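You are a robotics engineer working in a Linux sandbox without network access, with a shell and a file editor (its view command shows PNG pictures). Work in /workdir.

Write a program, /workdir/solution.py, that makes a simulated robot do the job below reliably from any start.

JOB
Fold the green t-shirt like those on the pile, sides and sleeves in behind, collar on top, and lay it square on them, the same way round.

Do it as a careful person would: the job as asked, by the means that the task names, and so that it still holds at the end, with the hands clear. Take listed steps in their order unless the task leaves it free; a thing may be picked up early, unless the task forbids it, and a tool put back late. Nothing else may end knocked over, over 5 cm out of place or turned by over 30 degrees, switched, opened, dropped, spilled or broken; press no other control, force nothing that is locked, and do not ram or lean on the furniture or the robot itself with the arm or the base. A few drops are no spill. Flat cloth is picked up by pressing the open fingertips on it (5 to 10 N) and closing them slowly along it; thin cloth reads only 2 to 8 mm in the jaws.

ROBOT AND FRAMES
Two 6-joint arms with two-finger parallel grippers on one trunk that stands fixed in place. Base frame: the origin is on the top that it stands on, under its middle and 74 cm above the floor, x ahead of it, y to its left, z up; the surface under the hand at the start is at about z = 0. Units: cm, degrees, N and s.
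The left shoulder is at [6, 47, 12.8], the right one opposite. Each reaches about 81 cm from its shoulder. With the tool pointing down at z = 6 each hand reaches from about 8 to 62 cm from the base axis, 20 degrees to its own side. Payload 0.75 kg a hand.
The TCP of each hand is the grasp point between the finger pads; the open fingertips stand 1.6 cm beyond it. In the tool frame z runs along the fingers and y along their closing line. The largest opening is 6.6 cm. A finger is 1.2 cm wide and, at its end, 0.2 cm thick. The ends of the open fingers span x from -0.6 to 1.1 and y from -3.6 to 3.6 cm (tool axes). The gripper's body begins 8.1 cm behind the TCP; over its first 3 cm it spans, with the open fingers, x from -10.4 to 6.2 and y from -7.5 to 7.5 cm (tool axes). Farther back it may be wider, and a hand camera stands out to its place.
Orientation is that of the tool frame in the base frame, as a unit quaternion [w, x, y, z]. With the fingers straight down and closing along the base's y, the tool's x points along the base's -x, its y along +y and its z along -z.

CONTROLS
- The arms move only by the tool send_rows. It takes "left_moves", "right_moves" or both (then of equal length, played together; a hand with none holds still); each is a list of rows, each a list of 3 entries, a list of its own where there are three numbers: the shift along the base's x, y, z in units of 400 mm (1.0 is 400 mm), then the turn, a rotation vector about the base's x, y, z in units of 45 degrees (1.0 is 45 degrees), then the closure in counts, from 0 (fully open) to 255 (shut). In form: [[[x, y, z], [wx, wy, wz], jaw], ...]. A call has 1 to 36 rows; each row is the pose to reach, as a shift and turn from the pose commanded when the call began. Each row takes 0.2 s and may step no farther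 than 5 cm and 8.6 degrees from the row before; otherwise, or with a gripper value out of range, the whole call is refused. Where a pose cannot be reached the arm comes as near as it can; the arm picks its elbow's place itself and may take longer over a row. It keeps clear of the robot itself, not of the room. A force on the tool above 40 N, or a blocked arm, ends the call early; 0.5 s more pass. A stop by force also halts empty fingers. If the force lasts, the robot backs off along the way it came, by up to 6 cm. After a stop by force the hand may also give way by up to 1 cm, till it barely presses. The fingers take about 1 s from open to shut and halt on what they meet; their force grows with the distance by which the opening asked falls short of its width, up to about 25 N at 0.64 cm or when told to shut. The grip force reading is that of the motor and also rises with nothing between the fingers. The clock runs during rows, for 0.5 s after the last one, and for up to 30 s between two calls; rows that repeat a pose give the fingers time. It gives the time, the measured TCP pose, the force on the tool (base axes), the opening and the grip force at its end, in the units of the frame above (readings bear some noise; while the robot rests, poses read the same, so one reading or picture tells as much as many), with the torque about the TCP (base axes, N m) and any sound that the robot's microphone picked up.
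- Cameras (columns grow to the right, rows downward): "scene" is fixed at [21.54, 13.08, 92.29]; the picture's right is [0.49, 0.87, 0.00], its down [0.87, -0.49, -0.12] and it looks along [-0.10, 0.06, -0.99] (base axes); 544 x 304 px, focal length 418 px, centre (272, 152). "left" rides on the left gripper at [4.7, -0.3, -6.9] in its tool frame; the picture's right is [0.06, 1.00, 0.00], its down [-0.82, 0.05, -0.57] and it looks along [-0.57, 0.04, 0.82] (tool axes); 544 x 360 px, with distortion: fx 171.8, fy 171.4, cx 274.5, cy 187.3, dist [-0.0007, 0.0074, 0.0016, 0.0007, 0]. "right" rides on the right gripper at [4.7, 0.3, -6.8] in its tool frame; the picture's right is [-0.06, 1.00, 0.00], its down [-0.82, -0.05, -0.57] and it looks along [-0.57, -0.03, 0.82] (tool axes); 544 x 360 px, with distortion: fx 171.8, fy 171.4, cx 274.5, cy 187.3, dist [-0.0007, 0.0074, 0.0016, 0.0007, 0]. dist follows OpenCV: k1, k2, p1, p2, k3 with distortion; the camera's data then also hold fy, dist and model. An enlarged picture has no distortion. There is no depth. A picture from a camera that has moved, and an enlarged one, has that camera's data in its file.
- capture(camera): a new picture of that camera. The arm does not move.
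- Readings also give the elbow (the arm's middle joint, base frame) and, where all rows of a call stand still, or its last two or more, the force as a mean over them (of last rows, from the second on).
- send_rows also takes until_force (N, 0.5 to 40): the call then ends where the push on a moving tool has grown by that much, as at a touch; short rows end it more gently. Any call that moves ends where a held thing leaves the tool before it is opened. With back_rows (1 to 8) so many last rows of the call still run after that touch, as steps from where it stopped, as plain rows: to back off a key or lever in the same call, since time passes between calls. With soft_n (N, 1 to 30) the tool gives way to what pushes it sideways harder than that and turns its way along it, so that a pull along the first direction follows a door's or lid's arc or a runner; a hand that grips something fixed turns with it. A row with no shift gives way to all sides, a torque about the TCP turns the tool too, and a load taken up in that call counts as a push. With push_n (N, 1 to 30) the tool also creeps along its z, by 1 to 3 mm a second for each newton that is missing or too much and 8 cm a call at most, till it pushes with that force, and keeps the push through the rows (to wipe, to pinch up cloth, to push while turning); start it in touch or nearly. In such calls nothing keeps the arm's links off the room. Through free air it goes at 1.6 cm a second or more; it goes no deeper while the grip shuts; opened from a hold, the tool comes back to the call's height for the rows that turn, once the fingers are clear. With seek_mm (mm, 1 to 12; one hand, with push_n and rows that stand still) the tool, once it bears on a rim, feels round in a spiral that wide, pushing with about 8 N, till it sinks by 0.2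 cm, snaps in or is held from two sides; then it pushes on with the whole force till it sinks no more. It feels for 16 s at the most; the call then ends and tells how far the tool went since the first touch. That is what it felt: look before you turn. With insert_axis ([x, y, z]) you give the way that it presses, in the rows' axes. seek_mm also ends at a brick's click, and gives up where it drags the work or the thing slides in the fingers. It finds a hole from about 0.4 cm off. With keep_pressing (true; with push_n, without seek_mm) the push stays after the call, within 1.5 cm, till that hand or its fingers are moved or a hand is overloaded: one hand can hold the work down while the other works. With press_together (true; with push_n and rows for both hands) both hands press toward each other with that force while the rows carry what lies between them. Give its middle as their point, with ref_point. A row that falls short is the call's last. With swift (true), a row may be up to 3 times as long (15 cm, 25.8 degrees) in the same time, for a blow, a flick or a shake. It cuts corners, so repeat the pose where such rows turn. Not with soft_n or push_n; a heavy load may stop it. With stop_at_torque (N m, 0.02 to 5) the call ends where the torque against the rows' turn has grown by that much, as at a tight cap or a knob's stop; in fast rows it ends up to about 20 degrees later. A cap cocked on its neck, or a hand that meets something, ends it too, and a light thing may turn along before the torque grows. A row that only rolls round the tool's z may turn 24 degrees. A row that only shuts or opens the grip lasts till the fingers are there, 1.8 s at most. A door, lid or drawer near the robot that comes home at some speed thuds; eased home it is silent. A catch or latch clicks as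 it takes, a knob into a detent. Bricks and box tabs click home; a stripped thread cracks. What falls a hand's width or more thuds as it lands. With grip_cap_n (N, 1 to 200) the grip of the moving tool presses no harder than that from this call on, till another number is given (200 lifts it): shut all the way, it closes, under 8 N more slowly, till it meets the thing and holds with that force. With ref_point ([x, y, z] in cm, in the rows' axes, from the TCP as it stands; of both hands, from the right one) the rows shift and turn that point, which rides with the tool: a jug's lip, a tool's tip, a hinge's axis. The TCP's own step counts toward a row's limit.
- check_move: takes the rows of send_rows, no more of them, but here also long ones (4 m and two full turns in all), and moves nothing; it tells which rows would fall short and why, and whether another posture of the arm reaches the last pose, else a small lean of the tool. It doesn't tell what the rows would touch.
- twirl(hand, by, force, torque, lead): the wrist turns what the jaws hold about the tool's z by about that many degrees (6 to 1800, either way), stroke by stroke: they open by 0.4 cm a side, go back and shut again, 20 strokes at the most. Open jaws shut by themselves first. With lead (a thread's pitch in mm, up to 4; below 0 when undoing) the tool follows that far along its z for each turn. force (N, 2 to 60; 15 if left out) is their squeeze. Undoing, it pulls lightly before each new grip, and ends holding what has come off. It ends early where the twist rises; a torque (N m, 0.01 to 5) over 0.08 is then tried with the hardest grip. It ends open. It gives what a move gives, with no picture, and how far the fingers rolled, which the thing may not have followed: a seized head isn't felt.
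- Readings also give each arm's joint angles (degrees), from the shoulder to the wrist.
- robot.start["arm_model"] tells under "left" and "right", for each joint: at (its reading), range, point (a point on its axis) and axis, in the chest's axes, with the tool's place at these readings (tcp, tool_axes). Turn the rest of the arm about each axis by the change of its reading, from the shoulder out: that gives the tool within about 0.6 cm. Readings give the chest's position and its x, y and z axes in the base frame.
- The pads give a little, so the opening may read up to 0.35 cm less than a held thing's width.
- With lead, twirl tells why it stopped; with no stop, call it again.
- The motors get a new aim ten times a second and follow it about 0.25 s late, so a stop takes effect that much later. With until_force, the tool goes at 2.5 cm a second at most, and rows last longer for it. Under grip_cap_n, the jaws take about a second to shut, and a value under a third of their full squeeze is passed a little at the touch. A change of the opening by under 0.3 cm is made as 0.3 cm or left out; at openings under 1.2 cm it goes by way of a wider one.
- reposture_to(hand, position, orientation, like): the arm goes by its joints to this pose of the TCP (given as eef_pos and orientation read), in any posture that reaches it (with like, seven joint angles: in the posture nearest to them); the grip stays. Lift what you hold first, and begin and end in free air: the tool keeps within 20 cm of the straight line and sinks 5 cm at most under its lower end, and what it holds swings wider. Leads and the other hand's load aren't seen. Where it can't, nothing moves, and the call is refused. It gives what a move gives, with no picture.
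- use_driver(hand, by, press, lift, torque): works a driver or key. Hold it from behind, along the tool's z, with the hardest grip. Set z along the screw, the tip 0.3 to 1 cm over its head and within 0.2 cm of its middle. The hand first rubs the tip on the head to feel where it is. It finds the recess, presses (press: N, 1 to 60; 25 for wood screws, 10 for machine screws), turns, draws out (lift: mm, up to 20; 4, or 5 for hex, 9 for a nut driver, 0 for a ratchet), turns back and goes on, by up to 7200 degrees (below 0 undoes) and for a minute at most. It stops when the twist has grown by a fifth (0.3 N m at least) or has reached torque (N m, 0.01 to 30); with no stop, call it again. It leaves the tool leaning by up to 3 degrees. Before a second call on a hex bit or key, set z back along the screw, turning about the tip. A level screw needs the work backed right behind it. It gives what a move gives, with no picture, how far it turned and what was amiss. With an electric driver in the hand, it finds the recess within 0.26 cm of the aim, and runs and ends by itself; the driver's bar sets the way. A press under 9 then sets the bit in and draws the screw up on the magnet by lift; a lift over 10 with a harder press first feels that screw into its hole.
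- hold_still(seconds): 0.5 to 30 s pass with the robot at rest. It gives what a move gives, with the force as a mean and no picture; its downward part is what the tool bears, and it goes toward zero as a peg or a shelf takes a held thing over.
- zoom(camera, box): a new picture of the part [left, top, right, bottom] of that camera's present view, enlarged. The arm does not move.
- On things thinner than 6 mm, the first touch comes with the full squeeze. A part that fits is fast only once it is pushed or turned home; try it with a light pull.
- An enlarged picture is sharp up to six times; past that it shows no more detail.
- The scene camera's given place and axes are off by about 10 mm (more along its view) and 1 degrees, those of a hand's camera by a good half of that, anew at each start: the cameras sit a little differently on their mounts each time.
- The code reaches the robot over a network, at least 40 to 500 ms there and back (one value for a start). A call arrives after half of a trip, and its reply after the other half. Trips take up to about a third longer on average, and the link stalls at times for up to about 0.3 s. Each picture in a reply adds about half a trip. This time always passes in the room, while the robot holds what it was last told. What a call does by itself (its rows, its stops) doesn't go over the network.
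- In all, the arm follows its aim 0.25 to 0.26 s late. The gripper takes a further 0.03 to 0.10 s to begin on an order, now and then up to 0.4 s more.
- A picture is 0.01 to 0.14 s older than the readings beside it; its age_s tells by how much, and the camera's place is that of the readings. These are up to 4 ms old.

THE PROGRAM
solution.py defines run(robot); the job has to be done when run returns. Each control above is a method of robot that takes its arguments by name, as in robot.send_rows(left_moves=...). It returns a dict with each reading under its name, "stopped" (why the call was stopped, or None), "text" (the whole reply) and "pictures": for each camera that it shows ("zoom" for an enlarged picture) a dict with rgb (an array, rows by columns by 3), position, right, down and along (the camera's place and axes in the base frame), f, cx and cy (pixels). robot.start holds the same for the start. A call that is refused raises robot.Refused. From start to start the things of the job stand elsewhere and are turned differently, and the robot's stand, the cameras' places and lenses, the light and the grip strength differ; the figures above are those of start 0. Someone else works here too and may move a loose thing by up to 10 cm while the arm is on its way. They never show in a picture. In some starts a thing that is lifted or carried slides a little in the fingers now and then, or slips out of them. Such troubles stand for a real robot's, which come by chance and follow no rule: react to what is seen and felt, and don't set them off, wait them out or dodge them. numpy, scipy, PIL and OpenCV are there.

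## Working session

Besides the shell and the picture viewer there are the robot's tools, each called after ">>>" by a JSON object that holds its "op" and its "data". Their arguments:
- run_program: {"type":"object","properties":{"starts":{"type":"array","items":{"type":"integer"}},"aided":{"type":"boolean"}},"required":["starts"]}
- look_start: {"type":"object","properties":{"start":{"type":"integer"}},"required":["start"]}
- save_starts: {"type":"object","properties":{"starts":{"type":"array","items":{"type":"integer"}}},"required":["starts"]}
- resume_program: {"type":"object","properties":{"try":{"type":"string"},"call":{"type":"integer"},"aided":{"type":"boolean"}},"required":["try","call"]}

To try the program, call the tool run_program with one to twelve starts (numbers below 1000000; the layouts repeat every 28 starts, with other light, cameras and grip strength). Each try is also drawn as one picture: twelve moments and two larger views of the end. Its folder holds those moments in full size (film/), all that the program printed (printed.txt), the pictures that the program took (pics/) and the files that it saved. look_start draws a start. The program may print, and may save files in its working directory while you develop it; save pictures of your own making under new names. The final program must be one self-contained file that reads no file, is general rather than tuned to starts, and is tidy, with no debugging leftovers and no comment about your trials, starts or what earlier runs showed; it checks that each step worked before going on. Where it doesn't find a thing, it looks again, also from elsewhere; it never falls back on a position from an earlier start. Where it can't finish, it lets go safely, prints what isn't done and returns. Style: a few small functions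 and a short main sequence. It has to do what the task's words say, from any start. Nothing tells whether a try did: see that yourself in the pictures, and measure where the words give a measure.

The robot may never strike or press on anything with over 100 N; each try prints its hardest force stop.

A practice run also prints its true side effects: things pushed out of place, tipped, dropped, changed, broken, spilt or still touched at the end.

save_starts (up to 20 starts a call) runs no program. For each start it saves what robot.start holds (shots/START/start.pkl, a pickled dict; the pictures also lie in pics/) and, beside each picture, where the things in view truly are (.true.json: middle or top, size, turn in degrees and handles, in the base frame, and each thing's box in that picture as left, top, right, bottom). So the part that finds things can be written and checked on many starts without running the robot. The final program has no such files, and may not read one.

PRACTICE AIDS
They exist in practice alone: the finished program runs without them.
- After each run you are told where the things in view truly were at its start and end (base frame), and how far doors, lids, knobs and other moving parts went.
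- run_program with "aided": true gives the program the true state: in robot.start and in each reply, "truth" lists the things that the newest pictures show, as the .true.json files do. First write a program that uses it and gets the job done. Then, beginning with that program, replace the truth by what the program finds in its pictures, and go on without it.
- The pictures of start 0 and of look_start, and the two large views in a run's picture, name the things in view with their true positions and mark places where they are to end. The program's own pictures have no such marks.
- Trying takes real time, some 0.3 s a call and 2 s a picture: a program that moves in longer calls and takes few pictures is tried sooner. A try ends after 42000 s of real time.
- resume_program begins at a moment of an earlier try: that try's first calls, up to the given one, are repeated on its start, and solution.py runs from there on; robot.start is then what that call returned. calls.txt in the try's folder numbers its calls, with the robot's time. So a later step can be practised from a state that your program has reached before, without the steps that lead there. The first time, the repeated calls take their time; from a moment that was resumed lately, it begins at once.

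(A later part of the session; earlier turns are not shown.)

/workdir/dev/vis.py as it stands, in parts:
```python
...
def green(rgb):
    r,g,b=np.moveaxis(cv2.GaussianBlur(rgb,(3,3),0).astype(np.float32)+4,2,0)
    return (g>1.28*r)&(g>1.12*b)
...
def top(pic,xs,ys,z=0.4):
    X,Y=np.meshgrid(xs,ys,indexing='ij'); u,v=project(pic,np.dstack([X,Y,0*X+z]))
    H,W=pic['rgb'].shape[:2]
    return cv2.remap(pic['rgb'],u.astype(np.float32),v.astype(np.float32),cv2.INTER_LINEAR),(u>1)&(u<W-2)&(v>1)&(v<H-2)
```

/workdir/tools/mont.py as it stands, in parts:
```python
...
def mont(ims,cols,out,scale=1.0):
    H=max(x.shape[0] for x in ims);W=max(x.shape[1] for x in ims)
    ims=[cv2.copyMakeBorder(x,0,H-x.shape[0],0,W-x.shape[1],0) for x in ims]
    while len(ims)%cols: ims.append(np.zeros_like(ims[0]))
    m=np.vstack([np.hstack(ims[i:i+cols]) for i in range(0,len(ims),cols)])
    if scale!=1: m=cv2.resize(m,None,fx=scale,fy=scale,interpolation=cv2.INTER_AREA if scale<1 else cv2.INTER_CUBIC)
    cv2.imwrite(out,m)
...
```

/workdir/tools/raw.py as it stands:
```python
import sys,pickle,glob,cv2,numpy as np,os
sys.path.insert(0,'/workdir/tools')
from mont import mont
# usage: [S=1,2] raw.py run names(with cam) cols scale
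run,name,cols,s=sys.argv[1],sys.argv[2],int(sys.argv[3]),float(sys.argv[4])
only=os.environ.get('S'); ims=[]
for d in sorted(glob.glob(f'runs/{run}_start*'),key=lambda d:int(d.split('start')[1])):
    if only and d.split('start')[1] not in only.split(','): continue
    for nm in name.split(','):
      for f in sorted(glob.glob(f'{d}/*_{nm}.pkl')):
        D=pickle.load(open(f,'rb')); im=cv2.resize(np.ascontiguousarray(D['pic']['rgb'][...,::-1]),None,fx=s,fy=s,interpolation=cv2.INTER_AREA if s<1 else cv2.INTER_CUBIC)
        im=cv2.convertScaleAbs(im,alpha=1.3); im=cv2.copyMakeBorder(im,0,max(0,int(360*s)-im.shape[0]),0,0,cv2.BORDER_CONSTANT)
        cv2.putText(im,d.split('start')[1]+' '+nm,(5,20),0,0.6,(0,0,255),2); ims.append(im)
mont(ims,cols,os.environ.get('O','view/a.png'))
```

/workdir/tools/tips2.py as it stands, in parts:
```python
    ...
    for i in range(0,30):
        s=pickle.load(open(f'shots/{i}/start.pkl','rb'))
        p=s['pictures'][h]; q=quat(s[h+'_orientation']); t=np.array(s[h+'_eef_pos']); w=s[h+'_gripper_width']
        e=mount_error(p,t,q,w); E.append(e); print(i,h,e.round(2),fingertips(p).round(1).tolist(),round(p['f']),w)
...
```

```bash
cd /workdir; python3 - <<'E'
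import cv2,glob,numpy as np
fs=sorted(glob.glob('runs/009_start2/film/*'))[6:]
ims=[cv2.imread(f) for f in fs]; print(ims[0].shape)
cv2.imwrite('view/a.png',np.vstack([np.hstack(ims[:3]),np.hstack(ims[3:6])]))
E
grep -h "GRASP cross" runs/009*/log.txt | head -30; cat runs/009_start2/printed.txt | tail
```

```text
(400, 640, 3)
GRASP cross {'left': (0.0, np.float64(-0.24)), 'right': (0.22, np.float64(0.23))}
GRASP cross {'left': (0.0, np.float64(0.22))}
GRASP cross {'left': (0.0, np.float64(0.53)), 'right': (0.0, np.float64(-0.51))}
GRASP cross {'left': (0.0, np.float64(0.88)), 'right': (0.0, np.float64(1.83))}
GRASP cross {'left': (0.65, np.float64(0.37)), 'right': (0.27, np.float64(-0.39))}
GRASP cross {'left': (0.0, np.float64(0.21)), 'right': (0.0, np.float64(0.34))}
GRASP cross {'left': (0.0, np.float64(0.15)), 'right': (0.0, np.float64(0.86))}
GRASP cross {'left': (0.24, np.float64(0.42)), 'right': (0.18, np.float64(0.61))}
GRASP cross {'left': (0.42, np.float64(0.61)), 'right': (0.0, np.float64(-0.27))}
GRASP cross {'right': (0.0, np.float64(1.2))}
GRASP cross {'left': (0.5, np.float64(0.42)), 'right': (0.0, np.float64(-0.34))}
GRASP cross {'right': (0.0, np.float64(0.73))}
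GRASP cross {'left': (0.0, np.float64(-0.03)), 'right': (0.24, np.float64(0.34))}
GRASP cross {'left': (0.0, np.float64(0.51))}
GRASP cross {'left': (0.0, np.float64(-0.29)), 'right': (0.0, np.float64(-0.18))}
GRASP cross {'left': (0.0, np.float64(-0.34)), 'right': (0.0, np.float64(0.03))}
GRASP cross {'left': (0.42, np.float64(0.18)), 'right': (0.0, np.float64(-0.5))}
GRASP cross {'right': (0.0, np.float64(0.69))}
GRASP cross {'left': (0.76, np.float64(0.42)), 'right': (0.11, np.float64(-0.02))}
GRASP cross {'left': (0.26, np.float64(0.32)), 'right': (0.0, np.float64(0.44))}
GRASP cross {'right': (0.0, np.float64(1.43))}
```

View /workdir/view/a.png

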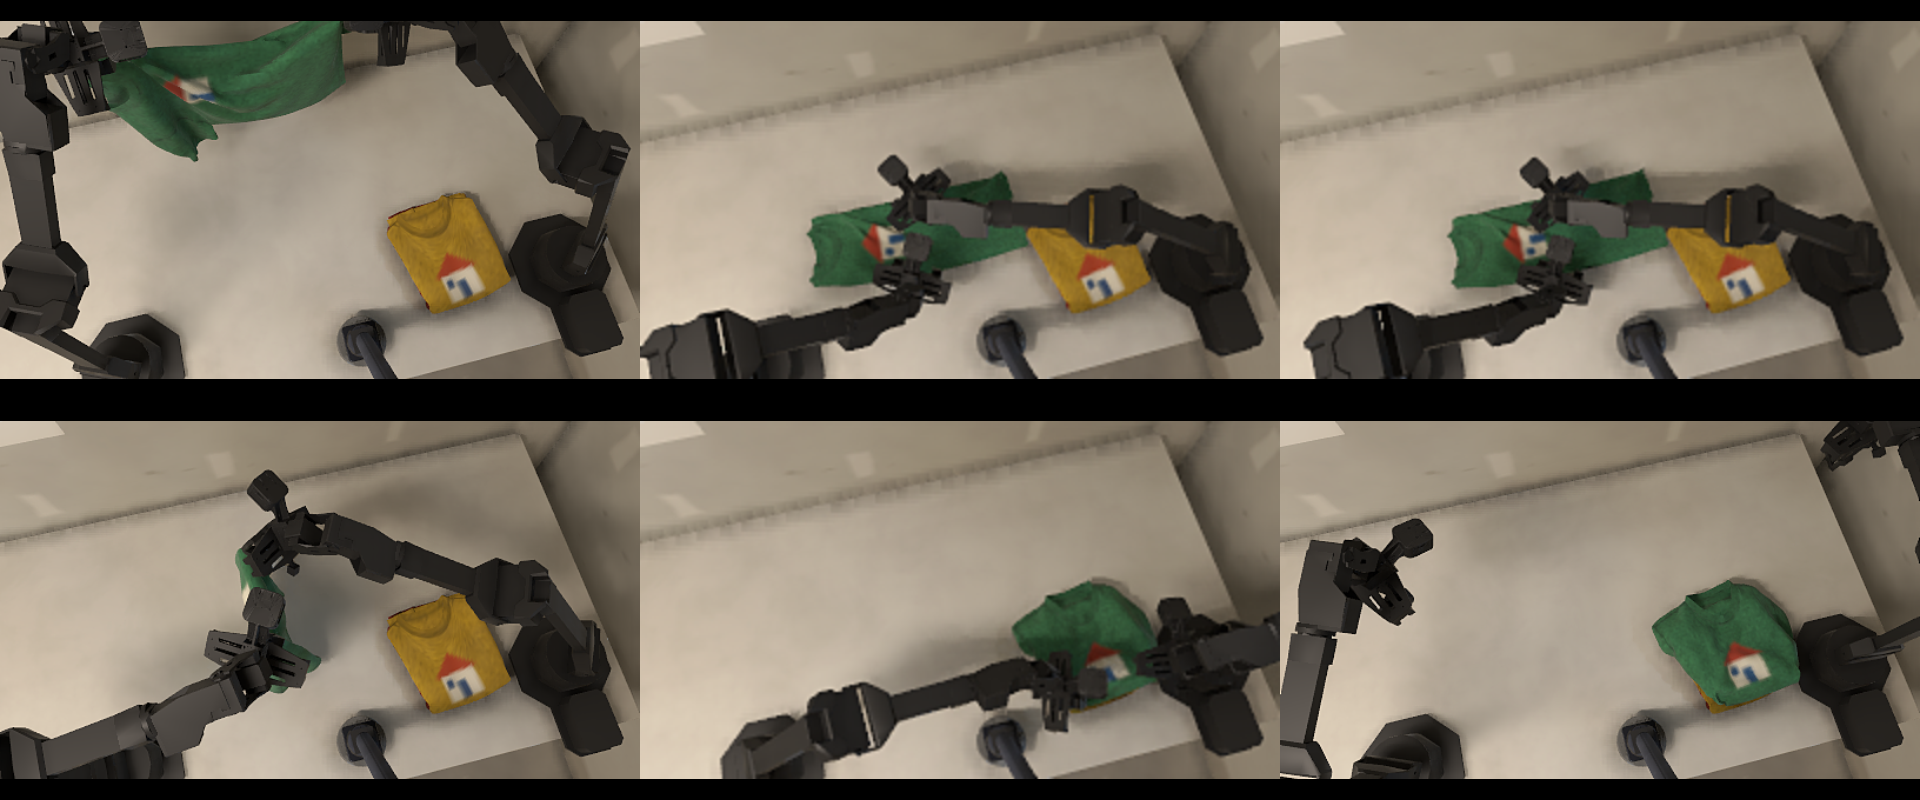

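```bash
cd /workdir; cat tools/mont.py; cat > /tmp/p.py <<'E'
import sys,json,pickle; sys.path.insert(0,'dev'); sys.path.insert(0,'tools')
from vis import *
from mont import mont
ims=[]
for i in range(30):
    s=pickle.load(open(f'shots/{i}/start.pkl','rb')); p=s['pictures']['scene']
    xs=np.arange(45,-12,-.2); ys=np.arange(40,-42,-.2)
    im,ok=top(p,xs,ys,1.0); im=np.ascontiguousarray(im); g=green(im)&ok
    r,gg,b=np.moveaxis(cv2.GaussianBlur(im,(5,5),0).astype(np.float32)+4,2,0)
    y=(r>1.9*b)&(r>gg)&ok
    out=cv2.convertScaleAbs(np.ascontiguousarray(im[...,::-1]),alpha=1.2)
    for m,c in((g,(255,0,255)),(y,(255,0,0))):
        cs,_=cv2.findContours(m.astype(np.uint8),cv2.RETR_LIST,cv2.CHAIN_APPROX_NONE); cv2.drawContours(out,cs,-1,c,1)
    cv2.putText(out,str(i),(5,20),0,.6,(0,0,255),2); ims.append(out)
mont(ims,5,'view/a.png')
E
python3 /tmp/p.py
```

```text
import sys,cv2,numpy as np,glob
def mont(ims,cols,out,scale=1.0):
    H=max(x.shape[0] for x in ims);W=max(x.shape[1] for x in ims)
    ims=[cv2.copyMakeBorder(x,0,H-x.shape[0],0,W-x.shape[1],0) for x in ims]
    while len(ims)%cols: ims.append(np.zeros_like(ims[0]))
    m=np.vstack([np.hstack(ims[i:i+cols]) for i in range(0,len(ims),cols)])
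    if scale!=1: m=cv2.resize(m,None,fx=scale,fy=scale,interpolation=cv2.INTER_AREA if scale<1 else cv2.INTER_CUBIC)
    cv2.imwrite(out,m)
if __name__=='__main__':
    cols=int(sys.argv[1]); scale=float(sys.argv[2]); ims=[]
    for f in sys.argv[3:]:
        im=cv2.imread(f); cv2.putText(im,f.replace('runs/','').replace('/pics',''),(5,15),0,0.5,(0,255,255),1); ims.append(im)
    mont(ims,cols,'/workdir/view/a.png',scale)
```

View /workdir/view/a.png

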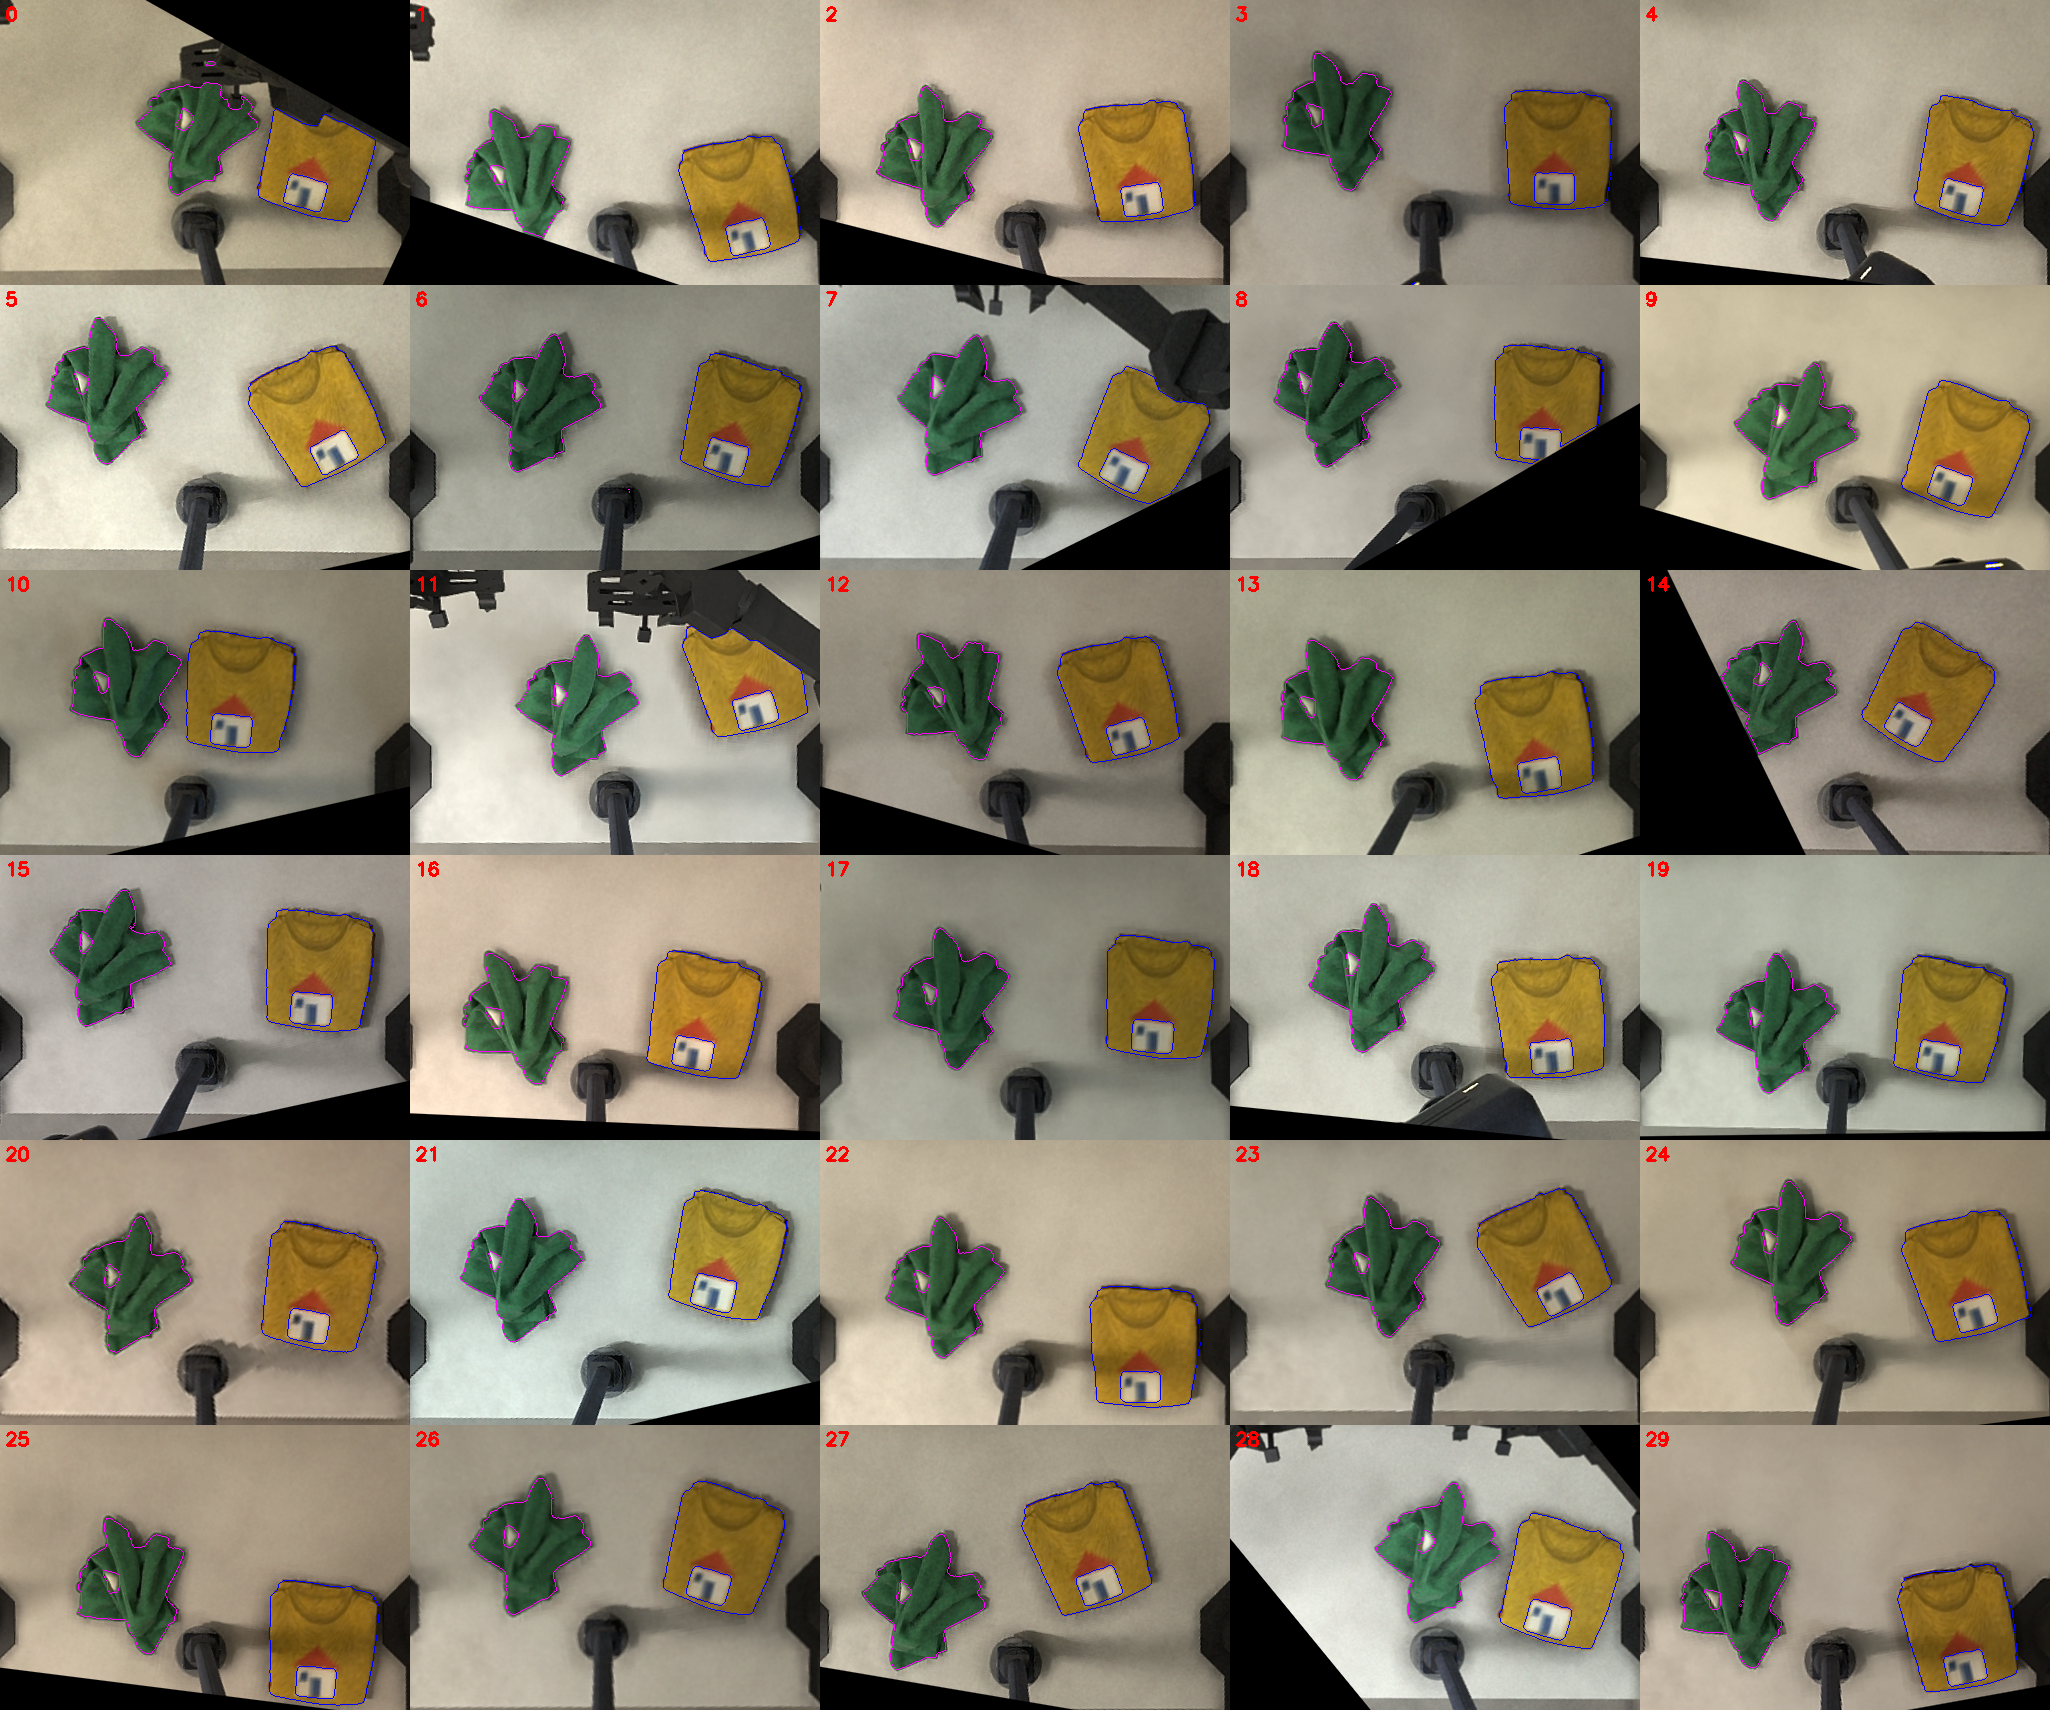

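```bash
cd /workdir; S=1,2,4,7 O=view/a.png python3 tools/raw.py 009 heap_hover_left,hem_hover_right,shoulder_hover_left,cross_hover_left,cross_hover_right 5 0.75; ls runs/007_start0 runs/007_start14 | head -60
```

```text
runs/007_start0:
002_over1_left.pkl
003_over1_right.pkl
004_over1_scene.pkl
006_over2_left.pkl
007_over2_right.pkl
010_over3_left.pkl
011_over3_right.pkl
013_clear_scene.pkl
014_z_scene.pkl
015_z_scene.pkl
016_z_scene.pkl
calls.txt
film
film.png
log.txt
pics
printed.txt
solution.py

runs/007_start14:
002_over1_left.pkl
003_over1_right.pkl
004_over1_scene.pkl
006_over2_left.pkl
007_over2_right.pkl
010_over3_left.pkl
011_over3_right.pkl
013_clear_scene.pkl
014_z_scene.pkl
015_z_scene.pkl
016_z_scene.pkl
calls.txt
film
film.png
log.txt
pics
printed.txt
solution.py
```

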